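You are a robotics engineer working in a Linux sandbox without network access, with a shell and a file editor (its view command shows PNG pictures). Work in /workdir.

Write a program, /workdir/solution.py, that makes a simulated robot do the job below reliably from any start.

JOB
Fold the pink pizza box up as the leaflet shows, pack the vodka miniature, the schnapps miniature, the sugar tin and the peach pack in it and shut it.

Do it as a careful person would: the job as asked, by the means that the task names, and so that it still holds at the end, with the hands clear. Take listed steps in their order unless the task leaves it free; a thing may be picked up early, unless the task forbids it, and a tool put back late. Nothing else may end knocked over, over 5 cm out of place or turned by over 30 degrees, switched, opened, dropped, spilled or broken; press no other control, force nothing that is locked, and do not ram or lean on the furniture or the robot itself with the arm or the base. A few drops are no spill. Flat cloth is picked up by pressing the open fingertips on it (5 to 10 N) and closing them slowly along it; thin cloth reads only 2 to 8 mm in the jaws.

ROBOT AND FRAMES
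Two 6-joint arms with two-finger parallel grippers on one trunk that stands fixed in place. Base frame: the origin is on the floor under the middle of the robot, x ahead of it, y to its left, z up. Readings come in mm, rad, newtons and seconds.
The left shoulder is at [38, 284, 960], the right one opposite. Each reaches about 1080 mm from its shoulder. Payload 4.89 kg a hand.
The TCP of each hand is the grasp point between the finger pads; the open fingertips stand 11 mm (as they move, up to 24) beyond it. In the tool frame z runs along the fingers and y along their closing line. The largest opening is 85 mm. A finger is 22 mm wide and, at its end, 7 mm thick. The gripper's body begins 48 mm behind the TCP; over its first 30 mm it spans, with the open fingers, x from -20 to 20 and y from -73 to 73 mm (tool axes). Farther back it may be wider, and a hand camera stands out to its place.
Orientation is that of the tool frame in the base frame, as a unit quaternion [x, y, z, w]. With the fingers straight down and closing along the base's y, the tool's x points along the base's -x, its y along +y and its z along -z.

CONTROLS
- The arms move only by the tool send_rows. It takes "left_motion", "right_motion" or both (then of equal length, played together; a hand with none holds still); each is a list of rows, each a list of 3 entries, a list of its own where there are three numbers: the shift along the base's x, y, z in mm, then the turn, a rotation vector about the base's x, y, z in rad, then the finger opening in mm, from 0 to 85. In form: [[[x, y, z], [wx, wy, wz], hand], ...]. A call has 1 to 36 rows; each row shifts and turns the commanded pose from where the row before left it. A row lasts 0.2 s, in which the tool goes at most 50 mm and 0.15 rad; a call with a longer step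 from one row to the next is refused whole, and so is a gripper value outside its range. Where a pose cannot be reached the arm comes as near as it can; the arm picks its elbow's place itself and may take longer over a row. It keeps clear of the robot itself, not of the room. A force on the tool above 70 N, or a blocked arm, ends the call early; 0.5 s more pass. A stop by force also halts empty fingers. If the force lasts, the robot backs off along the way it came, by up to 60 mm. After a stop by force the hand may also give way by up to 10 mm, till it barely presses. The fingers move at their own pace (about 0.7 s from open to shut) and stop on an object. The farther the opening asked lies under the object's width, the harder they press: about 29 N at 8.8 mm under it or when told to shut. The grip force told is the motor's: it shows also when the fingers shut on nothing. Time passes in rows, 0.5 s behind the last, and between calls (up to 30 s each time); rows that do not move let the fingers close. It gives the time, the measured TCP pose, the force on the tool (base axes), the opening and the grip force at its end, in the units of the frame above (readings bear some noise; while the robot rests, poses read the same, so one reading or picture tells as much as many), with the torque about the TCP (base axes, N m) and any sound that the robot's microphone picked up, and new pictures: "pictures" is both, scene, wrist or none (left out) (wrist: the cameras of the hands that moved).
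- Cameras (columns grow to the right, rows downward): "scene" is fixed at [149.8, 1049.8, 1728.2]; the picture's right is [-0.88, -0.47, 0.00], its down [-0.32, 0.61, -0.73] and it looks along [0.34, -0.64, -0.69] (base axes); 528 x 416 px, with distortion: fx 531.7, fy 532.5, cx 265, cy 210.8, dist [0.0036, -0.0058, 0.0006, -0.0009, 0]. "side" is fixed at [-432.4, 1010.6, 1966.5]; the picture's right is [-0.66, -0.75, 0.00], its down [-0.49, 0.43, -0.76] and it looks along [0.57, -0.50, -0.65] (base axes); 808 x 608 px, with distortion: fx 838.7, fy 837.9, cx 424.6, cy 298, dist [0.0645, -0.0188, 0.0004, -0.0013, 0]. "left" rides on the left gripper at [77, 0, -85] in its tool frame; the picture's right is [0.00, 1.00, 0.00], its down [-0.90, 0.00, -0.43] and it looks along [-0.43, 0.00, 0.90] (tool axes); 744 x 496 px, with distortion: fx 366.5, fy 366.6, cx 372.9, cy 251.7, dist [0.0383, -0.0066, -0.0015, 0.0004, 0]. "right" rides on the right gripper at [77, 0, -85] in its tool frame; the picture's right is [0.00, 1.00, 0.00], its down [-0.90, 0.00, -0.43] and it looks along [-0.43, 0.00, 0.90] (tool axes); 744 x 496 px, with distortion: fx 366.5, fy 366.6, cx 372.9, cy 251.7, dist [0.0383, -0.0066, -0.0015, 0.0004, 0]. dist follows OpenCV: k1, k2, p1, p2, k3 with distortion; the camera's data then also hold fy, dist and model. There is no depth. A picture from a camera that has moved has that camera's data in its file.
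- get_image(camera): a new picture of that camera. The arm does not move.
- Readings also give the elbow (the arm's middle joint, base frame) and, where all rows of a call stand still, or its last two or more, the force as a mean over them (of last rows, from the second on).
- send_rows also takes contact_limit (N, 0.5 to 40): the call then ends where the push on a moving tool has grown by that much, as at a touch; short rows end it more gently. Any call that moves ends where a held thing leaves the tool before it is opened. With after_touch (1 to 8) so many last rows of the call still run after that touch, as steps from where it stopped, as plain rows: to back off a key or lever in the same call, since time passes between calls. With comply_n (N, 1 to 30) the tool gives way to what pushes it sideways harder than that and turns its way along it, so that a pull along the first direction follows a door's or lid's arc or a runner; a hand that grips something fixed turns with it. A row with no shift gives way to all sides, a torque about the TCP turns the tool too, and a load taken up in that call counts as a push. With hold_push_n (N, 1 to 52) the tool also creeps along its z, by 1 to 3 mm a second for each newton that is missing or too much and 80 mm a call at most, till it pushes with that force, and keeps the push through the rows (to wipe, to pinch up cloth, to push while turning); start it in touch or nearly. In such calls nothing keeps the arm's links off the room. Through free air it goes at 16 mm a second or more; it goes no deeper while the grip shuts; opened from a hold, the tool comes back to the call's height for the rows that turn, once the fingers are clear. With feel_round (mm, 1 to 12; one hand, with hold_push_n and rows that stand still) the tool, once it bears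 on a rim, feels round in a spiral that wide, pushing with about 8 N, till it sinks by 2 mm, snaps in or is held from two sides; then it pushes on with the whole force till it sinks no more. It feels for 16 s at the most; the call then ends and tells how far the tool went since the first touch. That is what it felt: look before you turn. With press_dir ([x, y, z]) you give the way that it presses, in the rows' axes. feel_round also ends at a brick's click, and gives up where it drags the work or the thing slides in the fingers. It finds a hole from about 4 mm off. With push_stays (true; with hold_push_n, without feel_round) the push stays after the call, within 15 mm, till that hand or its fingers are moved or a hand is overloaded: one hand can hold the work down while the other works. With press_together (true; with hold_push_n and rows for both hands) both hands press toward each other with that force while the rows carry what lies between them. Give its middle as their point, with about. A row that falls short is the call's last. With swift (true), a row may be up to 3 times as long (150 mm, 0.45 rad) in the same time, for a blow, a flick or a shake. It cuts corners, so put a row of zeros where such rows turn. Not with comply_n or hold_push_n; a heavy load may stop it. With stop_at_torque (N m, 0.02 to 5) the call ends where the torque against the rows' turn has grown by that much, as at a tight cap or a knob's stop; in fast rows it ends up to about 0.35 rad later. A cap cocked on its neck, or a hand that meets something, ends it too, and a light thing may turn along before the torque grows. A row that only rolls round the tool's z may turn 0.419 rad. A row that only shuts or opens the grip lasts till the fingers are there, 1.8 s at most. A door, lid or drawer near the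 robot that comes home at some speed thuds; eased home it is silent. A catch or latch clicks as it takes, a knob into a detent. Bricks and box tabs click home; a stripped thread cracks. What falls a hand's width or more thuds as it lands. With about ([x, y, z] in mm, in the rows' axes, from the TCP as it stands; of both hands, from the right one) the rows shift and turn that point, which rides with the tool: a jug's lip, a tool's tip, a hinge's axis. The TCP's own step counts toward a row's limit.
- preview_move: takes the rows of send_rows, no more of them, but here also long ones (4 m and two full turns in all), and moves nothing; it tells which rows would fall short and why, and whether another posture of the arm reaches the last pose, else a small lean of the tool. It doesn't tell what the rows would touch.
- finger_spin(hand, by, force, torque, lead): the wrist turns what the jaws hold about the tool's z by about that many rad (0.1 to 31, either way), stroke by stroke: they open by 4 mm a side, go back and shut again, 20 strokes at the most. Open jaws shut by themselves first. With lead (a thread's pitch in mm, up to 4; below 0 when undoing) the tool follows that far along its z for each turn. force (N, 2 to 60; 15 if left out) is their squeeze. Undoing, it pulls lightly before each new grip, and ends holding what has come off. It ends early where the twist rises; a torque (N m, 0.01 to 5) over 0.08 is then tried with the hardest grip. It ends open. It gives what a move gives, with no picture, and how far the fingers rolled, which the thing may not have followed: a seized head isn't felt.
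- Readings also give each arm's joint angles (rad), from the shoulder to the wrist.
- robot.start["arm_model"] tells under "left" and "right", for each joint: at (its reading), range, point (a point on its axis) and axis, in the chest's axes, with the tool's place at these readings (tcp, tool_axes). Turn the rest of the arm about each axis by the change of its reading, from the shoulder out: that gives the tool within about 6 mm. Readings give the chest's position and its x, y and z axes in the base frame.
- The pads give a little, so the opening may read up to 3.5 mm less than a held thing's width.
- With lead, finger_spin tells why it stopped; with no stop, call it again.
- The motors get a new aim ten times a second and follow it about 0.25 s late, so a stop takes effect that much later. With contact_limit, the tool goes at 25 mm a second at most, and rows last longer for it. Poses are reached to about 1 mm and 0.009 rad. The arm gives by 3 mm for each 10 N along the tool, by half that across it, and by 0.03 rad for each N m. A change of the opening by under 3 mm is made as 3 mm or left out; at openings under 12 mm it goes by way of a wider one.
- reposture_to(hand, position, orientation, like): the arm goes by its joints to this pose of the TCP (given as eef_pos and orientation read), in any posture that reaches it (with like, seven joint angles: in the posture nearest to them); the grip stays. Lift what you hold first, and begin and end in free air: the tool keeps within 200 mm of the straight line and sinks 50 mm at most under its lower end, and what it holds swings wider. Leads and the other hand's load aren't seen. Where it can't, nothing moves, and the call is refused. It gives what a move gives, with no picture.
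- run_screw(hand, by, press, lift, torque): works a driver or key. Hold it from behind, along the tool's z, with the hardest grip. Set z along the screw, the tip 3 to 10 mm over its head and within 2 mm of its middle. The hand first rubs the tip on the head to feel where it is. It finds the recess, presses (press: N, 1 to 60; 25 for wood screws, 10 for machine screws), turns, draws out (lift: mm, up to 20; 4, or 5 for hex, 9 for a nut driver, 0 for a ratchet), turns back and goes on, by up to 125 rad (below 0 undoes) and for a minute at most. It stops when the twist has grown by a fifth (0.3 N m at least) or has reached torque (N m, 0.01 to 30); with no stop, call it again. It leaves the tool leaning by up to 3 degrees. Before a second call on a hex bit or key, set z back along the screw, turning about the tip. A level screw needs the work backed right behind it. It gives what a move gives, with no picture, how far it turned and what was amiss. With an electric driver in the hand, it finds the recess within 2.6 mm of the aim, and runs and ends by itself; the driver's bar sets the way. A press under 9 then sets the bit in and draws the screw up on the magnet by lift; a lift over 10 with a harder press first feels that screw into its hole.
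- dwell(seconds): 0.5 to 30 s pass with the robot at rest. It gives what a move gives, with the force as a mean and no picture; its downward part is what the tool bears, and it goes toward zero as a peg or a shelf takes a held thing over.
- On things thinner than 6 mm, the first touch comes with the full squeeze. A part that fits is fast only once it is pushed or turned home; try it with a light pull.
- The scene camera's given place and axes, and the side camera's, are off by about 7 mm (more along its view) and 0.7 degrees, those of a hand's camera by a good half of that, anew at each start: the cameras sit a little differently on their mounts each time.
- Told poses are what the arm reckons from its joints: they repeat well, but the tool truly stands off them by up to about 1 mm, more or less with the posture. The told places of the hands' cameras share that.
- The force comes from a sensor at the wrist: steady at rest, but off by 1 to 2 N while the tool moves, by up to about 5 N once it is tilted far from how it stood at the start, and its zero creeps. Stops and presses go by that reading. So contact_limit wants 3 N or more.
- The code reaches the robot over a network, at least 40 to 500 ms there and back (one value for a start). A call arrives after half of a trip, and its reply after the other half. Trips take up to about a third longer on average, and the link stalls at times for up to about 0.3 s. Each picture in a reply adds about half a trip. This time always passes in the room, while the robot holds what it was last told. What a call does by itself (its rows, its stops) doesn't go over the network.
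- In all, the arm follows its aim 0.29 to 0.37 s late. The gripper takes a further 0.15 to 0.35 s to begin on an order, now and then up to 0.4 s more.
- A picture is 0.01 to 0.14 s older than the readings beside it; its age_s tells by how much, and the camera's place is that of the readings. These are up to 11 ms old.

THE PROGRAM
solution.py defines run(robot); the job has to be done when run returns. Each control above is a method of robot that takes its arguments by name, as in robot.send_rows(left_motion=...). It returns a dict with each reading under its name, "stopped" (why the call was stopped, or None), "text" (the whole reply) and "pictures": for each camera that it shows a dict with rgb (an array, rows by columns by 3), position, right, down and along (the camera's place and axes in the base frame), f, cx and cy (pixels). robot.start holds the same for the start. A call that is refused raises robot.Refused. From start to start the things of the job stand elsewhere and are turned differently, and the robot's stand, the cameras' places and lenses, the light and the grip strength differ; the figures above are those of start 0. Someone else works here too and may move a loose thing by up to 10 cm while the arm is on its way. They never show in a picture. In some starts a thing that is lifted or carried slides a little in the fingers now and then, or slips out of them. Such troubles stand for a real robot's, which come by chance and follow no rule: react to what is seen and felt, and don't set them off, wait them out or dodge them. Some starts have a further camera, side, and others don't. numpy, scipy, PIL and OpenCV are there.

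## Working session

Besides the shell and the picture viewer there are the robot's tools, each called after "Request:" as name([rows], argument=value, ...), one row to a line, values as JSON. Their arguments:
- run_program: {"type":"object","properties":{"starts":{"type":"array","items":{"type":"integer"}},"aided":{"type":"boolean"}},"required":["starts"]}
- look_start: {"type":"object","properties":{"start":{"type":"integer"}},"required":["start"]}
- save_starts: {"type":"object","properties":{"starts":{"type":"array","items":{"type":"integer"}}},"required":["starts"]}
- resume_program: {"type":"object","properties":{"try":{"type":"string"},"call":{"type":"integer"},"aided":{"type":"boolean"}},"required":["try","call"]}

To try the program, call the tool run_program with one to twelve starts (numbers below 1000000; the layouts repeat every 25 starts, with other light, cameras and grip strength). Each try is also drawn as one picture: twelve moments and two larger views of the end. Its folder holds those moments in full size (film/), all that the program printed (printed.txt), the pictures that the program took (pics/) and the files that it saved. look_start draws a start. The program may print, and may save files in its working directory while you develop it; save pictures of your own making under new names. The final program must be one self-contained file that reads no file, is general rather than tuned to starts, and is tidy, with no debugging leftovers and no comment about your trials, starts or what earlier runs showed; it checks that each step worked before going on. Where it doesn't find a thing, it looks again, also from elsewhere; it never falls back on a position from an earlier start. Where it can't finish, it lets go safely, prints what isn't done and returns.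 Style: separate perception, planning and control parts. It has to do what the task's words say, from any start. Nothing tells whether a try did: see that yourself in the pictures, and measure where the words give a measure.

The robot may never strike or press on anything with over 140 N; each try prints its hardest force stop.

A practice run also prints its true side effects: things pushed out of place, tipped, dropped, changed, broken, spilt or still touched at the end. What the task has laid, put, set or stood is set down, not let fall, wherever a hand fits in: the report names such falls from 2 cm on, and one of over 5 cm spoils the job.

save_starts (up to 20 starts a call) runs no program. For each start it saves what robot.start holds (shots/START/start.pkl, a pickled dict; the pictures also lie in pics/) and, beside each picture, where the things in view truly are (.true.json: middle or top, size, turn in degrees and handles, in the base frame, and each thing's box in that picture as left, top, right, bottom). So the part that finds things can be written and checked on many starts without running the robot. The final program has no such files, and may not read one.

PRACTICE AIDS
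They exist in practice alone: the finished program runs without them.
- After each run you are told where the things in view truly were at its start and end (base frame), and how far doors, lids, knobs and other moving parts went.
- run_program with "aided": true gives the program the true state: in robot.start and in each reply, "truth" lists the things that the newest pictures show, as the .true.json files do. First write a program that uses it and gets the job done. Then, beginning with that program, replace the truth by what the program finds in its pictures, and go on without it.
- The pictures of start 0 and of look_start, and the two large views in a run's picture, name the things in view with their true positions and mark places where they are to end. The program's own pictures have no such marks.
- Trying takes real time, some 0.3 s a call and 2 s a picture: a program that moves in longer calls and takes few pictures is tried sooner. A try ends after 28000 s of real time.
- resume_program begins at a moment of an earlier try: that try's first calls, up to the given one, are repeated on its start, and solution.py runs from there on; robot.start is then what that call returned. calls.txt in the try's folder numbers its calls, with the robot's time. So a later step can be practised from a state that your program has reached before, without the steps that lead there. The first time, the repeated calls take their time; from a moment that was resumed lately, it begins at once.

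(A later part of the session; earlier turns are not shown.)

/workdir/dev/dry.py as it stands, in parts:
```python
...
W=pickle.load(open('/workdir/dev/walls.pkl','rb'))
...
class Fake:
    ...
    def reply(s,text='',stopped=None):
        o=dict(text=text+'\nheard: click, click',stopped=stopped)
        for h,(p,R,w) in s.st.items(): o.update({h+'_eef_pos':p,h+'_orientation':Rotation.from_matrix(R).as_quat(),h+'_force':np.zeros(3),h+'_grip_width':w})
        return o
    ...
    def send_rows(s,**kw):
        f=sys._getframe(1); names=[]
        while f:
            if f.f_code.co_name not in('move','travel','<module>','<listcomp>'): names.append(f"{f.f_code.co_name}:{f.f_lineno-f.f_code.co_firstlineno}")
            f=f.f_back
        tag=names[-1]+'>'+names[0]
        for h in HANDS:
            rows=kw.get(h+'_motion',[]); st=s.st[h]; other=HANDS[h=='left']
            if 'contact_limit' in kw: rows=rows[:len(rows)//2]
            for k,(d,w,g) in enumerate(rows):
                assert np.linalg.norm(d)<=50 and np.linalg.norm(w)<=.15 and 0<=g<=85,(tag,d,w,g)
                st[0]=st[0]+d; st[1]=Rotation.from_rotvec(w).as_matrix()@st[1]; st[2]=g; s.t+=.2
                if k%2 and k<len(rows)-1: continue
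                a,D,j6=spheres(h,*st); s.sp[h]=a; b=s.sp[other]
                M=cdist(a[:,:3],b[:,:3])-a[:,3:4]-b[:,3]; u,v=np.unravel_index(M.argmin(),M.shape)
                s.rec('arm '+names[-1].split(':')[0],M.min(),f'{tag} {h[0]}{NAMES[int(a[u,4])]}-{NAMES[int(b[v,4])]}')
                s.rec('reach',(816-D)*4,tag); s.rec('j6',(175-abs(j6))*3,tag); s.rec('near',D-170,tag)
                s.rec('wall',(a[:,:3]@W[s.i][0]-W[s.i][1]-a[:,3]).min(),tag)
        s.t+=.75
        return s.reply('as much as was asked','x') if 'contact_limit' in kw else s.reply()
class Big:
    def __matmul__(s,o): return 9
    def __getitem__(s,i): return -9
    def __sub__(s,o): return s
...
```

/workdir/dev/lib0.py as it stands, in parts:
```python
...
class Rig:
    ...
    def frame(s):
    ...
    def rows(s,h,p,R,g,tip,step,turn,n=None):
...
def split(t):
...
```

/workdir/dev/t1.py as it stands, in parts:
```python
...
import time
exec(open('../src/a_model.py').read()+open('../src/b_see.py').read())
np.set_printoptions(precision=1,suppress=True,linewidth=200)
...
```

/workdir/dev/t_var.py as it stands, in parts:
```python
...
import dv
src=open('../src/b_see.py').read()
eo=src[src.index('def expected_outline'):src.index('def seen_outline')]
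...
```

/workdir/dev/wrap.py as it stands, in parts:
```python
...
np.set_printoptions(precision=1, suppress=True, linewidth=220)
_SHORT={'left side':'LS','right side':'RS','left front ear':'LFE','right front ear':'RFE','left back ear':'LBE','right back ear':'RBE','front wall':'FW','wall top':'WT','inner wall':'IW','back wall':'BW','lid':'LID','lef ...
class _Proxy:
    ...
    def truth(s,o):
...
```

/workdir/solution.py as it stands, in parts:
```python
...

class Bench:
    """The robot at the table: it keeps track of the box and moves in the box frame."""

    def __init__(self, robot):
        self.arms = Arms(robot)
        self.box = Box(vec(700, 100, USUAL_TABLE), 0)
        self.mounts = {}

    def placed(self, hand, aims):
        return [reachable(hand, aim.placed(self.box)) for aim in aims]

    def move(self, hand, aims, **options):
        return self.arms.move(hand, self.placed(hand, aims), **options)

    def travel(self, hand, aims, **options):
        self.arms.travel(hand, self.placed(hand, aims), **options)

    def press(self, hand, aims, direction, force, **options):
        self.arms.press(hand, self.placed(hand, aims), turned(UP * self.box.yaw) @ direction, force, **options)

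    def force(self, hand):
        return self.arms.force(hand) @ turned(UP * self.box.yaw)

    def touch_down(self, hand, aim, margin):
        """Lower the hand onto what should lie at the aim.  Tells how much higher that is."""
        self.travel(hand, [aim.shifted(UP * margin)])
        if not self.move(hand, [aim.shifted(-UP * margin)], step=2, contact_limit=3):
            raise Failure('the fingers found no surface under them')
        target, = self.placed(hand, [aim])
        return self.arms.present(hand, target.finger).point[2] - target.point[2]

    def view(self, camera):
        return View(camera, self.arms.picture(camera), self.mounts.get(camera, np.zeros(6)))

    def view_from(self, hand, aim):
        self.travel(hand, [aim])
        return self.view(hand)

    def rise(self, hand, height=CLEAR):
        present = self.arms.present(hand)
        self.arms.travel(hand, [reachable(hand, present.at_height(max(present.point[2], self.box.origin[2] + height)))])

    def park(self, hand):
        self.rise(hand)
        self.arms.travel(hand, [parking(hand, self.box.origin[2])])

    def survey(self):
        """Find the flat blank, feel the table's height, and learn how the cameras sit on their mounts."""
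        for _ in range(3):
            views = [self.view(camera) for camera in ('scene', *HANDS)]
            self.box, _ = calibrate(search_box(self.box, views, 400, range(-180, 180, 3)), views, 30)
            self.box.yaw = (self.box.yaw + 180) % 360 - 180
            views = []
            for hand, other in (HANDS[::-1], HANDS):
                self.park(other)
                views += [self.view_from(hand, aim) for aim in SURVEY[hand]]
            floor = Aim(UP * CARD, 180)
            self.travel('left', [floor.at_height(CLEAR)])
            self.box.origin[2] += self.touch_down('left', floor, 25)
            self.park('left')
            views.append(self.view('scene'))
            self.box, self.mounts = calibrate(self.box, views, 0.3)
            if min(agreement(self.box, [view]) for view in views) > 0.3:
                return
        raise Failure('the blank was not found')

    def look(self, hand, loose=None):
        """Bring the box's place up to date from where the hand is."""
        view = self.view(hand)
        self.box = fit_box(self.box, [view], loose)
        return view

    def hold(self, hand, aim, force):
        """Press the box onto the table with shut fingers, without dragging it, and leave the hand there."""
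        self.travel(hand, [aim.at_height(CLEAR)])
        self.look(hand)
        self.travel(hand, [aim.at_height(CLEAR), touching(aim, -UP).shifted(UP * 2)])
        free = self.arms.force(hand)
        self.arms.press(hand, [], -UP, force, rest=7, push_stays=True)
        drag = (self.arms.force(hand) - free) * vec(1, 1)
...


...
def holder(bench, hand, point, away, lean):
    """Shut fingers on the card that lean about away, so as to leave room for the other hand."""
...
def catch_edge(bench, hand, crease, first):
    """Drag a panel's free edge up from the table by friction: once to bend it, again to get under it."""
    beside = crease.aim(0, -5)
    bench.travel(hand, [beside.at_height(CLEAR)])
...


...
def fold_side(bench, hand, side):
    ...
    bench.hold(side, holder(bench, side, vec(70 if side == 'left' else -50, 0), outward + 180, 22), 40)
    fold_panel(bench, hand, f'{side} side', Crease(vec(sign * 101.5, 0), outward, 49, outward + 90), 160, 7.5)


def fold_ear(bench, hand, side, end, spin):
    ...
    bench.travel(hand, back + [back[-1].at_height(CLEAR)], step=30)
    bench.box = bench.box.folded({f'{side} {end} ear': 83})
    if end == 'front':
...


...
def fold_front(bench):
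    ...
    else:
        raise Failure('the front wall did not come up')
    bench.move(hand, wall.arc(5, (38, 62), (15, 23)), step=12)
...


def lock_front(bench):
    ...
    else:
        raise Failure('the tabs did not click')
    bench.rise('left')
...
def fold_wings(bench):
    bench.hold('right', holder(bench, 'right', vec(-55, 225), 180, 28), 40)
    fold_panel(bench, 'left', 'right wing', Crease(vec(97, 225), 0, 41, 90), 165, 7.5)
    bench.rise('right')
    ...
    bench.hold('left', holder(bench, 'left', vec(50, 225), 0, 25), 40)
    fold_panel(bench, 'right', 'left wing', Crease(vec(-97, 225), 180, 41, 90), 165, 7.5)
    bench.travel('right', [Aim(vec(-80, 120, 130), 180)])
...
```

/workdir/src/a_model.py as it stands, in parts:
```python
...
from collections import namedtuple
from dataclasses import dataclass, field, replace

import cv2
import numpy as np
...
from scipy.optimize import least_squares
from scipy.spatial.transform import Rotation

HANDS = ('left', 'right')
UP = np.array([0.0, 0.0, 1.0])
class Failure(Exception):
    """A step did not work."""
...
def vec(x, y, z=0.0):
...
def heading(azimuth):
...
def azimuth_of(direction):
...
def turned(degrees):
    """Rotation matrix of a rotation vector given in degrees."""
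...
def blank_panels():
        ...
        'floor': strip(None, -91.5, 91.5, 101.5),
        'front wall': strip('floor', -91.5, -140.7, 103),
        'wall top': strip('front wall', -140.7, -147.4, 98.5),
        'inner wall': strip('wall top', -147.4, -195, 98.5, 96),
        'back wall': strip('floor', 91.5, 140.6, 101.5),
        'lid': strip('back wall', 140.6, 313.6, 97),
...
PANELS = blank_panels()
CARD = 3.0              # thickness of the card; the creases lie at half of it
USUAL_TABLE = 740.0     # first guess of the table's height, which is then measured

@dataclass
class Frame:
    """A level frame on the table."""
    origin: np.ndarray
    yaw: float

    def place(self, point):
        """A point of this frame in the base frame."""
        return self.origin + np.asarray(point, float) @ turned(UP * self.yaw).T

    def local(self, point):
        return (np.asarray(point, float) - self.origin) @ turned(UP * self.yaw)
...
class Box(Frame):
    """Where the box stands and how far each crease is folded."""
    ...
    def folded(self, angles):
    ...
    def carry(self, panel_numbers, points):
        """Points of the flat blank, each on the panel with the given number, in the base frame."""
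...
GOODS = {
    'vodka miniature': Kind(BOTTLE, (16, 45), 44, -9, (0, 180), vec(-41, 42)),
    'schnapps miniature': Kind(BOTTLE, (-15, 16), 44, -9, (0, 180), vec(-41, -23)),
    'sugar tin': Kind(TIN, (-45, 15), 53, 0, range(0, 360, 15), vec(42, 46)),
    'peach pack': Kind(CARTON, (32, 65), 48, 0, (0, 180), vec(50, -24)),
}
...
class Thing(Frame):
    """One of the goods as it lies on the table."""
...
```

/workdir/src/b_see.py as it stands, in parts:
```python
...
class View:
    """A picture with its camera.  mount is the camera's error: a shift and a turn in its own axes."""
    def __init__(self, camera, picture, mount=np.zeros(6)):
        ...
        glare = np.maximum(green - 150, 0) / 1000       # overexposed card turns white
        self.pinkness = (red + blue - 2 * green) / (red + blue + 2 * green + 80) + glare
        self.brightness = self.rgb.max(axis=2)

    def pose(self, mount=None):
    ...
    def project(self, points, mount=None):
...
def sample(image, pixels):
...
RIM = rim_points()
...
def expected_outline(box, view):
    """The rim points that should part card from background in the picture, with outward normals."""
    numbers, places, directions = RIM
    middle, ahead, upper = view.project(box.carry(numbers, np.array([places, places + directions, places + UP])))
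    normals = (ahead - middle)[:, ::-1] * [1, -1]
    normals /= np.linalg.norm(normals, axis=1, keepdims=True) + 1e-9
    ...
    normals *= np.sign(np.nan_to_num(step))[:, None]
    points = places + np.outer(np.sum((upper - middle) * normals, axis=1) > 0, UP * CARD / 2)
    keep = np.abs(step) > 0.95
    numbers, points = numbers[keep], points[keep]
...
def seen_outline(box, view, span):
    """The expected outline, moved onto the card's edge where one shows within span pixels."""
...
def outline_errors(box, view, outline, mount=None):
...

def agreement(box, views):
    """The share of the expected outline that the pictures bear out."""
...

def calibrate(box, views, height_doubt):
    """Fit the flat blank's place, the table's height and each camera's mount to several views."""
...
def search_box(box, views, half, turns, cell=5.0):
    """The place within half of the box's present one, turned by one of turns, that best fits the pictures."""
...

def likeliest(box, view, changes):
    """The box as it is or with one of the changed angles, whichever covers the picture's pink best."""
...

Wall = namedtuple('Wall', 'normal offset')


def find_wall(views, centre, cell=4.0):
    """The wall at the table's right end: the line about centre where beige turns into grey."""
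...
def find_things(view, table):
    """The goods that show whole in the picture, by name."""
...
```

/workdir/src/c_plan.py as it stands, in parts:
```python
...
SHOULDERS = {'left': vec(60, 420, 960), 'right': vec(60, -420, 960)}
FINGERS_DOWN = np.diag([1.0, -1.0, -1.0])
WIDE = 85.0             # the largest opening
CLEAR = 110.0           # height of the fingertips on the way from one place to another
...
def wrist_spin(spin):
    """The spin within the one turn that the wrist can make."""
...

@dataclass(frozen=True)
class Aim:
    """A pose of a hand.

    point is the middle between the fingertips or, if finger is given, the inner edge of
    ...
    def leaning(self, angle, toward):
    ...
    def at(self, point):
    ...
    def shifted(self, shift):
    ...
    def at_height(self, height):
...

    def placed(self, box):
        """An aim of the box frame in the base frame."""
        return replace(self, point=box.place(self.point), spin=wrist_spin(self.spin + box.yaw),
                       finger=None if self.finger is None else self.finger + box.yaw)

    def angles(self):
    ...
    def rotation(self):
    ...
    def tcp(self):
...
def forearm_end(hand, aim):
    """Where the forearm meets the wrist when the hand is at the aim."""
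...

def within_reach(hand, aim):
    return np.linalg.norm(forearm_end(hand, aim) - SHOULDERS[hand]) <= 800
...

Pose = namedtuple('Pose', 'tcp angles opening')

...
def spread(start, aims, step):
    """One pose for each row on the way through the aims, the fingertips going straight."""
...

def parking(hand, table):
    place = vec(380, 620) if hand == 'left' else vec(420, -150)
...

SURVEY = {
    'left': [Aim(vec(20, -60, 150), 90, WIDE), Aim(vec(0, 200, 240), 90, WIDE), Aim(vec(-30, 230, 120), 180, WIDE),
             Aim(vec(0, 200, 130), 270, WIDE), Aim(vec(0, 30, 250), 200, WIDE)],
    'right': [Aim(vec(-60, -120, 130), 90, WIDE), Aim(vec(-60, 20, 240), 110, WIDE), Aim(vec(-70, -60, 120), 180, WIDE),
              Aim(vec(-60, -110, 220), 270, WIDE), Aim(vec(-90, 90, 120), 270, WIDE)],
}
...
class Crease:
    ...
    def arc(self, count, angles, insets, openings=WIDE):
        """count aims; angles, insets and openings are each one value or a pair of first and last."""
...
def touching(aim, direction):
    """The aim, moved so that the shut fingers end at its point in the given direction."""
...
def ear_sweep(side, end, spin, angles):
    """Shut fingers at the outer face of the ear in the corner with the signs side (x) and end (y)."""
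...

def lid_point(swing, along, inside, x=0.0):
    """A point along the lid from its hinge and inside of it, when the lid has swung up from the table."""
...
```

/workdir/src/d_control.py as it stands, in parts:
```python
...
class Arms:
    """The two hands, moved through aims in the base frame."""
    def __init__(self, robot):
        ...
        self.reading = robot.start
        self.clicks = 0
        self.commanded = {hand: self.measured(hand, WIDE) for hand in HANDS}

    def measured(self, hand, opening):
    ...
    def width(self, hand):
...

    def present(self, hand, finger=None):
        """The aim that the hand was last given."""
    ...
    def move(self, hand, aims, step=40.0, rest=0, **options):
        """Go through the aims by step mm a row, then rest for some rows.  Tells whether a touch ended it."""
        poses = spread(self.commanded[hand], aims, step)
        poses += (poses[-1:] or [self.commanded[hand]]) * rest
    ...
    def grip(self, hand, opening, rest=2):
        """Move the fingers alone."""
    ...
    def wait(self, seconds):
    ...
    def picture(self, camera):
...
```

```bash
cd /workdir && cp -r src dev/src_034 && python3 - <<'E'
b=open('src/b_see.py').read()
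b=b.replace('''        self.pinkness = (red + blue - 2 * green) / (red + blue + 2 * green + 80) + glare
''','''        pinkness = (red + blue - 2 * green) / (red + blue + 2 * green + 80) + glare
        self.pinkness = cv2.morphologyEx(pinkness, cv2.MORPH_CLOSE, cv2.getStructuringElement(cv2.MORPH_ELLIPSE, (9, 9)))
''')
b=b.replace('''    middle, ahead, upper = view.project(box.carry(numbers, np.array([places, places + directions, places + UP])))
''','''    rim = box.carry(numbers, np.array([places, places + directions, places + UP]))
    middle, ahead, upper = view.project(rim)
''')
b=b.replace('''    points = places + np.outer(np.sum((upper - middle) * normals, axis=1) > 0, UP * CARD / 2)
''','''    seen_face = np.sign(np.sum((rim[2] - rim[0]) * (view.pose()[0] - rim[0]), axis=1))
    outer_face = np.sign(np.sum((upper - middle) * normals, axis=1))
    points = places + np.outer(seen_face + outer_face, UP * CARD / 4)
''')
old=b[b.index('def agreement('):b.index('def calibrate(')]
b=b.replace(old,'''def agreement(box, view):
    """The share of the expected outline that the picture bears out, where the dark hands don't hide it."""
    in_sight = np.sum(sample(view.brightness, expected_outline(box, view).pixels) > 65)
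    return len(seen_outline(box, view, 2).panels) / max(in_sight, 60)


def fit_box(box, view):
    """Fit the box's place and the angles of its folded panels to a picture."""
    scales = np.array([3, 3, 1] + [5] * len(box.angles), float)

    def changed(x):
        dx, dy, dyaw, *folds = x * scales
        angles = {name: angle + fold for (name, angle), fold in zip(box.angles.items(), folds)}
        return Box(box.origin + vec(dx, dy), box.yaw + dyaw, angles)

    def errors(x, outline):
        return np.concatenate([x, outline_errors(changed(x), view, outline)])

    x = np.zeros(len(scales))
    for span in (14, 7, 3):
        outline = seen_outline(changed(x), view, span)
        x = least_squares(errors, x, args=(outline,), loss='cauchy', f_scale=span / 4, max_nfev=15).x
    return changed(x)


''')
b=b.replace('''def likeliest(''','''def relocate(box, view):
    """The box where the picture shows it, also if it has been moved a long way."""
    rough = search_box(box, [view], 130, range(-30, 31, 3))
    near, far = fit_box(box, view), fit_box(search_box(rough, [view], 40, range(-6, 7, 2)), view)
    return replace(far if agreement(far, view) > agreement(near, view) + 0.2 else near, angles=box.angles)


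def likeliest(''')
b=b.replace('''Wall = namedtuple('Wall', 'normal offset')


''','')
open('src/b_see.py','w').write(b)

a=open('src/a_model.py').read()
a+='''

@dataclass
class Wall:
    """The wall at the table's right end."""
    normal: np.ndarray
    offset: float

    def distance(self, points):
        return points @ self.normal - self.offset
'''
a=a.replace("from dataclasses import dataclass, field, replace\n","from dataclasses import dataclass, field, replace\nfrom itertools import product\n")
open('src/a_model.py','w').write(a)

c=open('src/c_plan.py').read()
old=c[c.index('def within_reach('):c.index("Pose = namedtuple")]
c=c.replace(old,'''def relief(hand, aim, wall):
    """The azimuth toward which the wrist has to lean before the arm can take the aim; None if it need not."""
    end = forearm_end(hand, aim)
    stretch = np.linalg.norm(end - SHOULDERS[hand])
    if not 200 <= stretch <= 800:
        return azimuth_of(SHOULDERS[hand] - aim.point) + 180 * (stretch < 200)
    return azimuth_of(wall.normal) if wall.distance(end) < 65 else None


def reachable(hand, aim, wall):
    """The aim, leaning as far as the arm's reach and the wall need.

    An aim for one finger only leans about the closing line, which keeps the pad in its
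    plane, and rises by as much as the fingertip's corner sinks.
    """
    for _ in range(130):
        toward = relief(hand, aim, wall)
        if toward is None:
            return aim if aim.finger is None else aim.shifted(UP * corner_sink(aim.pitch))
        aim = aim.leaning(0.5, toward if aim.finger is None else aim.spin + 180 * round((toward - aim.spin) / 180))
    raise Failure(f'the {hand} hand does not reach {aim.point.round()}')


def corner_sink(pitch):
    return 11 * abs(np.sin(np.radians(pitch)))


''')
c=c.replace('''    def placed(self, box):
        """An aim of the box frame in the base frame."""
        return replace(self, point=box.place(self.point), spin=wrist_spin(self.spin + box.yaw),
                       finger=None if self.finger is None else self.finger + box.yaw)
''','''    def backed(self, distance):
        """The aim drawn back along the fingers."""
        return self.shifted(-distance * self.rotation()[:, 2])

    def opened(self, opening):
        return replace(self, opening=opening)

    def placed(self, frame):
        """An aim of the given frame in the base frame."""
        return replace(self, point=frame.place(self.point), spin=wrist_spin(self.spin + frame.yaw),
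                       finger=None if self.finger is None else self.finger + frame.yaw)
''')
old=c[c.index('def parking('):c.index("SURVEY = {")]
c=c.replace(old,'')
c=c.replace("FINGERS_DOWN =","PARKING = {'left': vec(380, 620), 'right': vec(420, -150)}\nFINGERS_DOWN =")
old=c[c.index('def lid_point('):]
c=c.replace(old,'''def holder(box, hand, point, away, lean):
    """Shut fingers on the card that lean about away, so as to leave room for the other hand."""
    shoulder = azimuth_of(box.local(SHOULDERS[hand]) - point)
    return Aim(point + UP * CARD, away + np.clip((shoulder - away + 180) % 360 - 180, -25, 25), pitch=lean)


def lid_angles(swing):
    """How the back wall and the lid share the lid's swing up from the table."""
    wall = np.interp(swing, [0, 36, 112], [0, 20, 90])
    return {'back wall': wall, 'lid': swing - wall}


def lid_point(swing, along, inside, x=0.0):
    """A point along the lid from its hinge and inside of it."""
    hinge = vec(91.5, CARD / 2) + 49.1 * heading(lid_angles(swing)['back wall'])
    y, z, _ = hinge + along * heading(swing) + inside * heading(swing + 90)
    return vec(x, y, z)


def on_flap(swing, opening=0.0):
    """The jaws on the folded flap."""
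    return Aim(lid_point(swing, 177 + 0.03 * swing, 16.5), 180, opening).leaning(10 - 0.75 * swing, 90)


def behind_lid(swing, opening=WIDE):
    """One finger on the lid's outside, the other ahead of the flap."""
    along = np.interp(swing, [20, 70, 100, 140], [168, 146, 140, 122])
    point = lid_point(swing, along, np.interp(swing, [20, 60], [-25, -1.5]), 45)
    return Aim(point, 180, opening, 90).leaning(np.interp(swing, [40, 100, 150], [30, 10, -12]), 90)


def tucking_path():
    """One finger pushes the front wall upright and rolls the inner wall down inside it."""
    def finger(y, z, opening):
        return Aim(vec(0, y, z), 180, opening, 90)

    over = [finger(y, z, 48) for y, z in ((-165, 74), (-130, 76), (-92, 78), (-72, 73), (-56, 65), (-48, 52))]
    down = [(-48.3, 44), (-49.7, 37.8), (-52.2, 31.8), (-55, 27.4), (-58.2, 23.4), (-62, 19), (-67, 17), (-72, 17), (-77, 18)]
    return over, [finger(y, z, y + 93) for y, z in down]


def lookouts(box, wall):
    """Aims, in the base frame, from which the right hand sees the table between the box and the wall."""
    inland = np.cross(wall.normal, UP)
    foot = box.origin - wall.distance(box.origin) * wall.normal
    return [Aim(foot + depth * inland + distance * wall.normal + UP * 250, wrist_spin(azimuth_of(-inland)), WIDE, pitch=15)
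            for depth, distance in ((0, 260), (110, 200), (110, 370), (-100, 190), (-100, 400), (30, 540))]


def hand_spheres(aim):
    """Centres and radii of spheres about the fingers, the knuckles and the camera."""
    half, tip = aim.opening / 2, aim.tip()[2]
    one_side = [(-5, half + 7, tip - 7, 8), (5, half + 7, tip - 7, 8), (0, half + 7, tip - 30, 11),
                (0, half + 17, tip - 56, 16), (0, 54, -70, 19), (77, 25, -95, 20)]
    spheres = np.array([(x, sign * y, z, radius) for x, y, z, radius in one_side for sign in (-1, 1)])
    return aim.tcp() + spheres[:, :3] @ aim.rotation().T, spheres[:, 3]


def surface_points(thing):
    hull = thing.kind.hull
    between = [share * hull[:, None] + (1 - share) * hull for share in (0, 0.25, 0.5)]
    return thing.place(np.unique(np.round(np.reshape(between, (-1, 3)) / 3), axis=0) * 3)


def obstacles_for(thing, box, things):
    """The box and the other goods as a tree of points."""
    others = [surface_points(other) for other in things.values() if other.name != thing.name]
    return KDTree(np.concatenate([box.carry(*RIM[:2])] + others))


def best_transfer(thing, box, wall, obstacles):
    """The aims that take the thing (base frame) and put it into its slot (box frame); None if there are none."""
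    kind, options = thing.kind, []
    for pitch, turn in product(range(0, 31, 5), kind.turns):
        height = 6 + corner_sink(pitch)
        take = Aim(vec(kind.grip, 0, height + 3), turn, kind.width + 16, pitch=pitch).placed(thing)
        put = Aim(kind.slot + vec(-kind.grip * heading(turn)[0], 0, CARD + height), 180, kind.width - 5, pitch=pitch)
        if 50 <= take.spin <= 330 and all(relief('right', aim, wall) is None for aim in (take, put.placed(box))):
            centres, radii = hand_spheres(take)
            room = np.min(np.minimum(obstacles.query(centres)[0], wall.distance(centres) - 20) - radii)
            if room > 1:
                options.append((min(room, 10) - pitch / 4 - abs(take.spin - 210) / 60, take, put))
    return max(options, key=lambda option: option[0])[1:] if options else None


def best_slide(thing, box, wall, obstacles):
    """The shortest free slide over the table that brings the thing to where it can be taken."""
    inland = np.cross(wall.normal, UP)
    points = surface_points(thing)
    for distance in (40, 60, 80, 110, 140, 180):
        options = []
        for shift in (distance * heading(azimuth) for azimuth in range(0, 360, 20)):
            on_table = shift @ inland >= 0 or (thing.origin + shift - box.origin) @ inland > -100
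            room = min(obstacles.query(points + share * shift)[0].min() for share in (0.25, 0.5, 0.75, 1))
            ends = (replace(thing, origin=thing.origin + share * shift) for share in (0.7, 1))
            if on_table and room > 5 and all(best_transfer(end, box, wall, obstacles) for end in ends):
                options.append((room, shift))
        if options:
            return max(options, key=lambda option: option[0])[1]
    raise Failure(f'the hand cannot get at the {thing.name}')
''')
open('src/c_plan.py','w').write(c)
a=open('src/a_model.py').read()
a=a.replace("from scipy.spatial.transform","from scipy.spatial import KDTree\nfrom scipy.spatial.transform")
open('src/a_model.py','w').write(a)

d=open('src/d_control.py').read()
d=d.replace("        self.clicks = 0\n","        self.clicks = 0\n        self.wall = None\n")
d=d.replace("poses = spread(self.commanded[hand], aims, step)","poses = spread(self.commanded[hand], [reachable(hand, aim, self.wall) for aim in aims], step)")
d=d.replace('''    def present(self''','''    def holds(self, hand):
        """Whether something keeps the jaws wider than they were asked to be."""
        return self.width(hand) > 1 and self.reading[f'{hand}_finger_force'] > 5

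    def present(self''')
d+='''

class Bench:
    """The robot at the table: it keeps track of the box and the goods, and moves in the box frame."""

    def __init__(self, robot):
        self.arms = Arms(robot)
        self.box = Box(vec(700, 100, USUAL_TABLE), 0)
        self.mounts = {}
        self.things = {}
        self.busy = []

    @property
    def table(self):
        return self.box.origin[2]

    def placed(self, aims):
        return [aim.placed(self.box) for aim in aims]

    def move(self, hand, aims, **options):
        return self.arms.move(hand, self.placed(aims), **options)

    def travel(self, hand, aims, **options):
        self.arms.travel(hand, self.placed(aims), **options)

    def press(self, hand, aims, direction, force, **options):
        self.arms.press(hand, self.placed(aims), turned(UP * self.box.yaw) @ direction, force, **options)

    def touch_down(self, hand, aim, margin):
        """Lower the hand onto what should lie at the aim.  Tells how much higher that is."""
        self.travel(hand, [aim.shifted(UP * margin)])
        if not self.move(hand, [aim.shifted(-UP * margin)], step=2, contact_limit=3):
            raise Failure('the fingers found no surface under them')
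        target = reachable(hand, aim.placed(self.box), self.arms.wall)
        return self.arms.present(hand, target.finger).point[2] - target.point[2]

    def view(self, camera):
        return View(camera, self.arms.picture(camera), self.mounts.get(camera, np.zeros(6)))

    def view_from(self, hand, aim):
        self.travel(hand, [aim])
        return self.view(hand)

    def look(self, hand, aim, changes=()):
        """Bring the box's place up to date and choose among the changed angles.  Tells the fitted angles."""
        view = self.view_from(hand, aim)
        self.box = likeliest(self.box, view, changes)
        fitted = fit_box(self.box, view)
        self.box = replace(fitted, angles=self.box.angles)
        return fitted.angles

    def find_box(self, hand, aim):
        """Look for the box, which may have been moved, from the aim and if need be from higher up."""
        for rise in (0, 0, 60, 120, 120):
            view = self.view_from(hand, aim.shifted(UP * rise))
            before, found = self.box, relocate(self.box, view)
            if agreement(found, view) > 0.35:
                self.box = found
                if np.linalg.norm(found.origin - before.origin) < 12:
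                    return
        raise Failure('the box was not found')

    def hold(self, hand, aim, force):
        """Press the box onto the table with shut fingers, without dragging it, and leave the hand there."""
        above = aim.shifted(UP * CLEAR)
        self.find_box(hand, above)
        self.travel(hand, [above, touching(aim, -UP).shifted(UP * 2)])
        free = self.arms.force(hand)
        self.arms.press(hand, [], -UP, force, rest=7, push_stays=True)
        drag = (self.arms.force(hand) - free) * vec(1, 1)
        self.arms.press(hand, [self.arms.present(hand).shifted(drag / 3.5)], -UP, force, rest=3, push_stays=True)

    def park(self, hand):
        """Set down what the hand holds, draw it back and take it out of the way."""
        arms = self.arms
        if arms.holds(hand):
            arms.move(hand, [arms.present(hand).at_height(self.table)], step=4, contact_limit=4)
            arms.grip(hand, min(WIDE, arms.width(hand) + 15))
        present = arms.present(hand)
        parked = Aim(PARKING[hand] + UP * (self.table + 200), np.clip(present.spin, 90, 330), WIDE)
        if np.linalg.norm(parked.point - present.point) > 10:
            arms.travel(hand, [present.backed(100), parked])

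    def clear_hands(self):
        """Park both hands, the one that holds the box last."""
        for hand in sorted(HANDS, key=lambda hand: self.arms.force(hand)[2]):
            self.park(hand)
'''
d=d.replace("        self.busy = []\n","")
open('src/d_control.py','w').write(d)
E
cat > src/e_job.py <<'E'


# ======================================================================================
# The job
# ======================================================================================

def survey(bench):
    """Find the flat blank and the wall, feel the table's height, and learn how the cameras sit on their mounts."""
    views = [bench.view(camera) for camera in ('scene', *HANDS)]
    bench.box, _ = calibrate(search_box(bench.box, views, 400, range(-180, 180, 3)), views, 30)
    bench.box.yaw = (bench.box.yaw + 180) % 360 - 180
    bench.arms.wall = find_wall(views, bench.box.origin + vec(300, -400))
    if max(agreement(bench.box, view) for view in views) < 0.3:
        raise Failure('the blank is not in sight')
    views = []
    for hand, other in (HANDS[::-1], HANDS):
        bench.park(other)
        views += [bench.view_from(hand, aim) for aim in SURVEY[hand]]
    floor = Aim(UP * CARD, 180)
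    bench.travel('left', [floor.at_height(CLEAR)])
    bench.box.origin[2] += bench.touch_down('left', floor, 25)
    bench.park('left')
    views.append(bench.view('scene'))
    bench.box, mounts = calibrate(bench.box, views, 0.3)
    if min(agreement(bench.box, view) for view in views) < 0.4:
        raise Failure('the views of the blank do not agree')
    bench.mounts = mounts


def catch_edge(bench, hand, crease, first):
    """Drag a panel's free edge up from the table by friction: once to bend it, again to get under it."""
    beside = crease.aim(0, -5)
    bench.look(hand, beside.at_height(CLEAR))
    crease = replace(crease, point=crease.point + UP * (bench.touch_down(hand, beside, 5) - 0.5))
    inward = -heading(crease.outward)
    low = crease.aim(0, 1).shifted(-UP)
    bench.move(hand, [crease.aim(0, -4).shifted(-2 * UP), low.shifted(-UP)], step=2)
    bench.press(hand, [low] * 5 + crease.arc(8, (first / 8, first), 1), inward, 18)
    bench.move(hand, [crease.aim(first / 2, -7), crease.aim(0, -6).shifted(-UP), low], step=6)
    bench.press(hand, [crease.aim(0, 1)] * 3 + crease.arc(6, (5, 30), 1), inward, 18)
    return crease


def fold_panel(bench, hand, panel, crease, top, seconds, wanted):
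    """Fold a panel over to top and keep it there for some seconds, so that it springs back to about wanted."""
    if bench.box.angles.get(panel, 0) < 55:
        crease = catch_edge(bench, hand, crease, 34)
    else:
        bench.travel(hand, [crease.aim(40, 8).at_height(CLEAR)])
    bench.move(hand, crease.arc(8, (40, 75), (8, 11)) + crease.arc(12, (76, 88), 11, (81, 24)), step=8, rest=2)
    bench.move(hand, crease.arc(6, (95, top), 11, 24), step=8, rest=2)
    if seconds:
        bench.arms.wait(seconds)
    bench.move(hand, crease.arc(5, (120, 65), 11, 24) + [crease.aim(65, 11, 24).at_height(CLEAR)], step=20)
    ears = {name: -25 for name, child in PANELS.items() if child.parent == panel}
    bench.box = bench.box.folded({panel: wanted, **ears})
    above = Aim(crease.point - 55 * heading(crease.outward) + UP * CLEAR, crease.spin, 24)
    angle = bench.look(hand, above, [{panel: angle} for angle in (10, 20, *range(55, 116, 10))])[panel]
    if angle < wanted - 12:
        raise Failure(f'the {panel} stands at {angle:.0f} degrees')


def fold_side(bench, side):
    sign, outward, hand = (1, 0, 'left') if side == 'right' else (-1, 180, 'right')
    bench.hold(side, holder(bench.box, side, vec(10 - 60 * sign, 0), outward + 180, 22), 40)
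    fold_panel(bench, hand, f'{side} side', Crease(vec(sign * 101.5, 0), outward, 49, outward + 90), 160, 7.5, 90)


def fold_ear(bench, side, end):
    """Swing an ear in past its place; then set the side upright again, which the front ear's fold pulls outward."""
    ear, sign, row = f'{side} {end} ear', 1 if side == 'right' else -1, 1 if end == 'back' else -1
    if end == 'back':
        hand, spin = 'left', 90 if side == 'right' else 135
        bench.hold('right', holder(bench.box, 'right', vec(0, -45), 270, 22), 30)
    elif side == 'right':
        hand, spin = 'left', 90
        bench.hold('right', holder(bench.box, 'right', vec(-50, 0), 180, 22), 30)
    else:
        hand, spin = 'right', 180
        bench.hold('left', Aim(vec(0, 45, CARD), 90, pitch=25), 30)
    sweep = ear_sweep(sign, row, spin, np.linspace(-45, 145, 16))
    back = ear_sweep(sign, row, spin, np.linspace(125, 60, 4))
    bench.look(hand, sweep[0].at_height(CLEAR))
    bench.travel(hand, sweep[:1])
    bench.move(hand, sweep, step=12, rest=1)
    bench.arms.wait(7)
    bench.move(hand, back + [back[-1].at_height(CLEAR)], step=30)
    if end == 'front':
        upright = touching(Aim(vec(sign * 101, -70, 40), spin, pitch=5), vec(-sign, 0))
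        beside = upright.shifted(vec(19 * sign, 0))
        bench.move(hand, [beside.at_height(70), beside])
        bench.move(hand, [upright, beside], step=6)
        bench.move(hand, [beside.at_height(CLEAR)])
    bench.box = bench.box.folded({ear: 83})
    angles = bench.look(hand, Aim(vec(sign * 60, row * 90, 130), spin), [{ear: angle} for angle in range(-40, 41, 10)])
    if angles[ear] < 50:
        raise Failure(f'the {ear} did not fold')


def bend_front(bench):
    """Lift the front wall and bend its upper half inward, so that it stays within the fingers' reach."""
    wall, top = Crease(vec(0, -91.5), 270, 103.5, 180), Crease(vec(0, -85.5, 47.5), 270, 54, 180)
    catch_edge(bench, 'right', Crease(vec(0, -141), 270, 54, 180), 50)
    bench.move('right', wall.arc(3, (22, 32), 15) + wall.arc(5, (38, 62), (17, 23)), step=9)
    bench.move('right', wall.arc(12, (64, 83), (23, 21), (81, 20)), step=12, rest=3)
    bench.move('right', [wall.aim(93, 18, 20)] + top.arc(10, (95, 175), 16, 20), step=8, rest=10)
    bench.move('right', top.arc(4, (150, 95), 16, 20) + wall.arc(5, (90, 55), 20, 20), step=20)
    bench.box = bench.box.folded({'front wall': 46, 'wall top': 50, 'inner wall': 5})
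    changes = [{'front wall': angle / 2, 'wall top': angle} for angle in range(0, 41, 10)]
    if bench.look('right', wall.aim(55, 20, 20).at_height(130), changes)['front wall'] < 30:
        raise Failure('the front wall did not come up')


def lock_front(bench):
    """Roll the inner wall in over the ears, pinch it to the front wall and press its tabs home."""
    bench.hold('left', Aim(vec(0, 45, CARD), 90, pitch=25), 40)
    if bench.box.angles.get('front wall', 0) < 30:
        bend_front(bench)
    clicks = bench.arms.clicks
    over, down = tucking_path()
    bench.travel('right', [over[0].at_height(130), over[0]])
    bench.move('right', over, step=6)
    bench.move('right', down, step=2, rest=2)
    bench.box = bench.box.folded({'front wall': 89.5, 'wall top': 81, 'inner wall': 98.5,
                                  'left front ear': 90, 'right front ear': 90})
    astride, on_top = Aim(vec(0, -88, 62), 180, 36), Aim(vec(0, -86, 54), 180)
    for force in (15, 25, 35, 45):
        for y, z in ((-85, 19), (-87.5, 22), (-88, 17)):
            bench.move('right', [Aim(vec(0, y, z), 180)], rest=4)
        bench.arms.grip('right', astride.opening)
        bench.travel('right', [astride])
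        if bench.arms.clicks < clicks + 2:
            bench.travel('right', [on_top.shifted(UP * 20), on_top], step=5)
            bench.press('right', [], -UP, force, rest=10)
            bench.travel('right', [on_top.shifted(UP * 20), astride], step=6)
        if bench.arms.clicks >= clicks + 2:
            return
        bench.travel('right', [astride.at(vec(0, -85, 21))], step=10)
    raise Failure('the tabs did not click')


def make_room(bench):
    """Draw the box forward over the place that its front wall has left, till both arms have room at the lid."""
    shift = vec(0, -np.clip(560 - bench.box.local(SHOULDERS['left'])[1], 0, 95))
    if shift[1] < -10:
        wall = Aim(vec(0, -88, 28), 180, 36)
        bench.find_box('right', wall.at(vec(0, -30, 170)))
        bench.travel('right', [wall.at_height(70), wall])
        bench.arms.grip('right', 0)
        if not bench.arms.holds('right'):
            raise Failure('the jaws missed the front wall')
        bench.move('right', [wall.shifted(shift).opened(0)], step=10)
        bench.arms.grip('right', wall.opening)
        bench.box = replace(bench.box, origin=bench.box.place(shift))


def fold_wing(bench, side):
    sign, outward, hand, other = (1, 0, 'left', 'right') if side == 'right' else (-1, 180, 'right', 'left')
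    bench.hold(other, holder(bench.box, other, vec(-2.5 - 52.5 * sign, 225), outward + 180, 27), 40)
    fold_panel(bench, hand, f'{side} wing', Crease(vec(sign * 97, 225), outward, 41, 90), 165, 7.5, 96)


def fold_flap(bench):
    """The flap is left short of square: its spring against the front wall keeps the lid shut."""
    bench.hold('right', holder(bench.box, 'right', vec(0, 175), 270, 22), 40)
    fold_panel(bench, 'left', 'flap', Crease(vec(0, 313.6), 90, 40.4, 180), 135, 0, 68)


def measure_lid(bench):
    """How far the lid has swung up from the table, seen from the side."""
    angles = bench.look('right', LID_LOOKOUT, [lid_angles(swing) for swing in range(0, 181, 6)])
    bench.box = bench.box.folded({name: angles[name] for name in ('back wall', 'lid')})
    return angles['back wall'] + angles['lid']


def raise_back_wall(bench):
    """Lift the lid by its flap, then push it on from behind till the back wall has stood upright."""
    swing = bench.box.angles.get('back wall', 0) + bench.box.angles.get('lid', 0)
    bench.hold('right', Aim(vec(0, -32, CARD), 270, pitch=32), 25)
    if swing < 18:
        astride = on_flap(0, 56).shifted(vec(0, 2, 4))
        bench.look('left', astride.at_height(CLEAR))
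        bench.travel('left', [astride.shifted(vec(0, 3, 80)), astride])
        bench.arms.grip('left', 0)
        bench.move('left', [on_flap(swing) for swing in (*np.linspace(5, 66, 12), *np.linspace(55, 27, 5))])
        bench.arms.grip('left', 50)
        bench.move('left', [on_flap(25, 50).shifted(vec(0, -15, 55))])
    bench.travel('left', [behind_lid(25).at(vec(45, y, z)) for y, z in ((335, 160), (330, 100), (300, 50))])
    bench.move('left', [behind_lid(swing) for swing in (*range(25, 121, 5), *range(115, 44, -10))])
    bench.box = bench.box.folded({'back wall': 38, 'lid': 10, 'left back ear': 86, 'right back ear': 86})
    bench.clear_hands()
    if measure_lid(bench) < 30:
        raise Failure('the lid did not come up')


def see_things(bench, aim):
    """Look at the goods from an aim of the base frame."""
    bench.arms.travel('right', [aim])
    seen = find_things(bench.view('right'), bench.table)
    bench.things.update(seen)
    return seen


def locate(bench, name):
    for aim in lookouts(bench.box, bench.arms.wall):
        if name in see_things(bench, aim):
            return bench.things[name]
    raise Failure(f'the {name} was not found')


def slide(bench, thing, shift):
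    """Draw a thing over the table with the shut fingers on its top."""
    arms = bench.arms
    top = Aim(thing.place(vec(thing.kind.grip, 0, 20)), azimuth_of(arms.wall.normal))
    top = touching(reachable('right', top, arms.wall), -UP)
    arms.travel('right', [top.shifted(UP * 80), top.shifted(UP * 8)])
    arms.move('right', [top.shifted(-UP * 5)], step=2, contact_limit=3)
    arms.press('right', [], -UP, 6, rest=4)
    arms.press('right', [arms.present('right').shifted(shift)], -UP, 6, step=8)
    arms.travel('right', [arms.present('right').shifted(UP * 80)])
    bench.things[thing.name] = replace(thing, origin=thing.origin + shift)


def approach(bench, name):
    """Come over the thing, till a last look shows it where the hand expects it.  Tells the aims to take and put it."""
    thing, settled = bench.things.get(name) or locate(bench, name), False
    for _ in range(10):
        scene = bench.box, bench.arms.wall, obstacles_for(thing, bench.box, bench.things)
        transfer = best_transfer(thing, *scene)
        if settled and transfer:
            return transfer
        if settled:
            slide(bench, thing, best_slide(thing, *scene))
            thing, settled = bench.things[name], False
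            continue
        above = transfer[0].shifted(UP * 60) if transfer else Aim(thing.origin + vec(-60, 20, 130), 190, WIDE, pitch=15)
        seen = see_things(bench, above).get(name)
        settled = seen is not None and np.linalg.norm(seen.origin - thing.origin) < 10
        thing = seen or locate(bench, name)
    raise Failure(f'the hand did not get at the {name}')


def pack(bench, name):
    """Carry a thing into its slot and set it down there."""
    arms = bench.arms
    take, put = approach(bench, name)
    arms.travel('right', [take.shifted(UP * 60), take.shifted(UP * 25)])
    if arms.move('right', [take], step=5, contact_limit=8):
        raise Failure(f'the fingers met something at the {name}')
    arms.grip('right', put.opening, rest=3)
    if not arms.holds('right') or arms.width('right') > GOODS[name].width + 3:
        raise Failure(f'the jaws missed the {name}')
    del bench.things[name]
    arms.move('right', [take.opened(put.opening).shifted(UP * 60)], step=20)
    bench.find_box('right', put.shifted(UP * 60))
    bench.travel('right', [put.shifted(UP * 60)])
    held = arms.holds('right') and bench.move('right', [put.shifted(-UP * 8)], step=4, contact_limit=4)
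    if not held or not arms.holds('right'):
        raise Failure(f'the {name} slipped out')
    arms.grip('right', GOODS[name].width + 6, rest=3)
    arms.travel('right', [arms.present('right').shifted(UP * 100)], step=20)
    see_things(bench, Aim(vec(20, 0, 140), 180, WIDE).placed(bench.box))


def shut_lid(bench):
    """Swing the lid over, tuck the flap in behind the front wall with the other finger, and press the lid down."""
    bench.find_box('right', LID_LOOKOUT)
    first = int(min(measure_lid(bench), 120))
    bench.hold('right', Aim(vec(-90, -96, 51), 270).leaning(32, 235), 15)
    bench.travel('left', [behind_lid(swing).backed(100) for swing in range(first, 39, -20)[::-1] or [first]])
    bench.move('left', [behind_lid(swing) for swing in range(first, 121, 5)], step=20)
    bench.move('left', [behind_lid(swing) for swing in range(125, 161, 5)], step=8)
    bench.move('left', [behind_lid(161, opening) for opening in np.linspace(82, 50, 9)], rest=2)
    bench.move('left', [behind_lid(swing, 50) for swing in (164, 167, 170)], step=4)
    bench.move('left', [behind_lid(170, opening) for opening in np.linspace(54, 85, 6)], rest=2)
    bench.move('left', [behind_lid(swing) for swing in (174, 178, 180.5)], step=4, rest=5)
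    bench.travel('left', [behind_lid(170)], step=8)
    bench.box = bench.box.folded({'back wall': 88, 'lid': 92, 'flap': 88, 'left wing': 92, 'right wing': 92})
    bench.clear_hands()
    swing = measure_lid(bench)
    if swing < 176:
        raise Failure(f'the lid stands open by {180 - swing:.0f} degrees')


STEPS = [
    ('find the blank', survey),
    ('fold the left side', fold_side, 'left'),
    ('fold the right side', fold_side, 'right'),
    ('fold the right front ear', fold_ear, 'right', 'front'),
    ('fold the left front ear', fold_ear, 'left', 'front'),
    ('lock the front wall', lock_front),
    ('make room for the lid', make_room),
    ('fold the right back ear', fold_ear, 'right', 'back'),
    ('fold the left back ear', fold_ear, 'left', 'back'),
    ('fold the right wing', fold_wing, 'right'),
    ('fold the left wing', fold_wing, 'left'),
    ('fold the flap', fold_flap),
    ('raise the back wall', raise_back_wall),
    *((f'pack the {name}', pack, name) for name in GOODS),
    ('shut the lid', shut_lid),
]


def carry_out(bench, title, step, *arguments):
    """Try a step a few times; the hands are clear of the work after each try.  Tells whether it worked."""
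    for _ in range(4):
        try:
            try:
                step(bench, *arguments)
                return True
            finally:
                bench.clear_hands()
        except (Failure, bench.arms.robot.Refused) as trouble:
            print(f'Trying to {title}: {trouble}.')
    return False


def run(robot):
    bench = Bench(robot)
    for number, step in enumerate(STEPS):
        if not carry_out(bench, *step):
            print('Not done:', ', '.join(title for title, *_ in STEPS[number:]) + '.')
            return
    print('The box is folded, packed and shut.')
E
python3 - <<'E'
c=open('/workdir/src/c_plan.py').read()
c=c.replace('''

@dataclass(frozen=True)
class Crease''','''LID_LOOKOUT = Aim(vec(-170, 50, 220), 180, WIDE, pitch=40)


@dataclass(frozen=True)
class Crease''')
open('/workdir/src/c_plan.py','w').write(c)
d=open('/workdir/dev/dry.py').read()
d=d[:d.index('class Big:')]
d=d.replace("h+'_grip_width':w})","h+'_grip_width':max(w,2),h+'_finger_force':20*(sys._getframe(1).f_locals.get('tag','').startswith(('pack>','make_room>grip')) and not 'see_th' in sys._getframe(1).f_locals['tag'] and w!=36)})")
d=d.replace("        tag=names[-1]+'>'+names[0]","        tag=names[-1].split(':')[0]+'>'+'<'.join(names[:2]); full=s.title+'>'+names[0]")
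d=d.replace("if 'contact_limit' in kw: rows=rows[:len(rows)//2]","if kw.get('contact_limit')==3: rows=rows[:len(rows)//2]")
d=d.replace("if 'contact_limit' in kw else","if kw.get('contact_limit',9)<5 else")
d=d.replace("'arm '+names[-1].split(':')[0],M.min(),f'{tag} ","'arm '+s.title,M.min(),f'{full} ").replace("*4,tag)","*4,full)").replace("*3,tag)","*3,full)").replace("170,tag)","170,full)").replace(".min(),tag)",".min()+10,full)")
d+='''
def one(i):
    f=Fake(i); b=Bench(f); T=truth(i); out=[]
    b.view=lambda c:None
    def look(h,a,ch=()): b.travel(h,[a]); return b.box.angles
    b.look=look; b.find_box=look
    things={n:Thing(vec(*T[n]['centre'][:2],740),T[n]['yaw']+90,n) for n in GOODS}
    dv.find_things=lambda *a:dict(things); dv.find_wall=lambda *a:Wall(*W[i])
    def sl(bench,thing,shift): SL(bench,thing,shift); things[thing.name]=bench.things[thing.name]; out.append(f'SLIDE {thing.name[:4]} {shift[:2]}')
    dv.slide=sl
    def ap(bench,name): r=AP(bench,name); things.pop(name); out.append(f'p{r[0].pitch}'); return r
    dv.approach=ap
    dv.search_box=lambda *a:f.box; dv.calibrate=lambda *a:(replace(f.box,origin=f.box.origin.copy()),{}); dv.agreement=lambda *a:1
    try:
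        for f.title,step,*args in STEPS: step(b,*args); b.clear_hands()
    except Failure as e: out.append(f'FAIL {f.title} {e}')
    return f"{i} {round(f.t)} {' '.join(out)} {[(k.split()[0],)+v for k,v in f.worst.items() if v[0]<16]}"
SL=dv.slide; AP=dv.approach
from multiprocessing import Pool
for r in Pool(4).imap(one,[int(x) for x in sys.argv[1:]] or range(25)): print(r)
'''
open('/workdir/dev/dry.py','w').write(d)
E
cd dev; nproc; time python3 dry.py 2>&1 | tail -30
```

```text
2
0 598 p0 FAIL pack the vodka miniature the jaws missed the vodka miniature []
1 324 FAIL make room for the lid the jaws missed the front wall []
2 331 FAIL make room for the lid the jaws missed the front wall []
3 322 FAIL make room for the lid the jaws missed the front wall []
4 326 FAIL make room for the lid the jaws missed the front wall []
5 606 p0 FAIL pack the vodka miniature the jaws missed the vodka miniature []
6 319 FAIL make room for the lid the jaws missed the front wall []
7 619 SLIDE vodk [-10.4  59.1] p15 FAIL pack the vodka miniature the jaws missed the vodka miniature []
8 323 FAIL make room for the lid the jaws missed the front wall []
9 324 FAIL make room for the lid the jaws missed the front wall []
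10 609 p20 FAIL pack the vodka miniature the jaws missed the vodka miniature []
11 331 FAIL make room for the lid the jaws missed the front wall []
12 324 FAIL make room for the lid the jaws missed the front wall []
13 629 SLIDE vodk [-56.4  20.5] p10 FAIL pack the vodka miniature the jaws missed the vodka miniature []
14 619 p0 FAIL pack the vodka miniature the jaws missed the vodka miniature []
15 601 p0 FAIL pack the vodka miniature the jaws missed the vodka miniature []
16 607 p0 FAIL pack the vodka miniature the jaws missed the vodka miniature []
17 604 p0 FAIL pack the vodka miniature the jaws missed the vodka miniature []
18 334 FAIL make room for the lid the jaws missed the front wall []
19 326 FAIL make room for the lid the jaws missed the front wall []
20 620 p0 FAIL pack the vodka miniature the jaws missed the vodka miniature []
21 609 p0 FAIL pack the vodka miniature the jaws missed the vodka miniature []
22 615 p0 FAIL pack the vodka miniature the jaws missed the vodka miniature []
23 616 p0 FAIL pack the vodka miniature the jaws missed the vodka miniature []
24 319 FAIL make room for the lid the jaws missed the front wall []
real	0m9.634s
user	0m18.496s
sys	0m0.196s
```

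```bash
cd /workdir/dev; sed -i "s/    b.view=lambda c:None/    b.view=lambda c:None; b.arms.holds=lambda h:sys._getframe(1).f_code.co_name!='park'/" dry.py; time python3 dry.py 2>&1 | tail -30 | sed "s/'//g; s/the //g; s/ miniature//g"
```

```text
0 768 p0 SLIDE schn [-30.6  25.7] p0 p10 p0 [(arm, 6, shut lid>shut_lid:11 lcam-knuck)]
1 794 p15 p0 p5 SLIDE peac [-110.    0.] p10 [(arm, 6, shut lid>shut_lid:11 lcam-knuck)]
2 787 p25 p0 p15 p0 [(arm, 6, shut lid>shut_lid:11 lcam-knuck)]
3 772 p0 p10 p20 p5 [(arm, 6, shut lid>shut_lid:11 lcam-knuck)]
4 793 p0 p0 SLIDE suga [ -6.9 -39.4] p30 p30 [(arm, 6, shut lid>shut_lid:11 lcam-knuck)]
5 765 p0 p0 p20 p20 [(arm, 6, shut lid>shut_lid:11 lcam-knuck)]
6 768 p0 p0 p15 p15 [(arm, 6, shut lid>shut_lid:11 lcam-knuck)]
7 792 SLIDE vodk [-10.4  59.1] p15 p0 p10 SLIDE peac [20.  34.6] p10 [(arm, 6, shut lid>shut_lid:11 lcam-knuck)]
8 787 p0 p0 p5 SLIDE peac [-20.  -34.6] p10 [(arm, 6, shut lid>shut_lid:11 lcam-knuck)]
9 785 p0 p10 p5 SLIDE peac [-20.  -34.6] p25 [(arm, 6, shut lid>shut_lid:11 lcam-knuck)]
10 780 p20 p5 p0 SLIDE peac [ 6.9 39.4] p0 [(arm, 6, shut lid>shut_lid:11 lcam-knuck)]
11 788 p0 p5 p0 p10 [(arm, -1, shut lid>shut_lid:11 lcam-knuck)]
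12 788 p0 p0 p20 SLIDE peac [-20.  -34.6] p25 [(arm, 6, shut lid>shut_lid:11 lcam-knuck)]
13 726 SLIDE vodk [-56.4  20.5] p10 SLIDE schn [-30.6  25.7] p20 p10 FAIL pack peach pack hand cannot get at peach pack []
14 779 p0 p5 p5 p30 [(arm, 2, shut lid>shut_lid:11 lcam-knuck)]
15 773 p0 p0 p15 SLIDE peac [-20.  -34.6] p30 [(arm, 6, shut lid>shut_lid:11 lcam-knuck)]
16 767 p0 p0 p15 p10 [(arm, 6, shut lid>shut_lid:11 lcam-knuck)]
17 761 p0 p0 p15 p5 [(arm, 6, shut lid>shut_lid:11 lcam-knuck)]
18 744 p0 SLIDE schn [-37.6 -13.7] p10 SLIDE suga [ -6.9 -39.4] p30 FAIL pack peach pack hand cannot get at peach pack []
19 795 p0 p0 p25 SLIDE peac [-40.   0.] p10 [(arm, 6, shut lid>shut_lid:11 lcam-knuck)]
20 811 p0 p10 SLIDE suga [-30.6  25.7] p30 SLIDE peac [ 6.9 39.4] p25 [(arm, 0, shut lid>shut_lid:11 lcam-knuck)]
21 770 p0 p0 p5 p25 [(arm, 6, shut lid>shut_lid:11 lcam-knuck)]
22 776 p0 p10 p25 p15 [(arm, 6, shut lid>shut_lid:11 lcam-knuck)]
23 775 p0 p0 p25 p20 [(arm, 6, shut lid>shut_lid:11 lcam-knuck)]
24 783 p0 p5 p20 SLIDE peac [  6.9 -39.4] p0 [(arm, 6, shut lid>shut_lid:11 lcam-knuck)]
real	0m18.102s
user	0m35.168s
sys	0m0.094s
```

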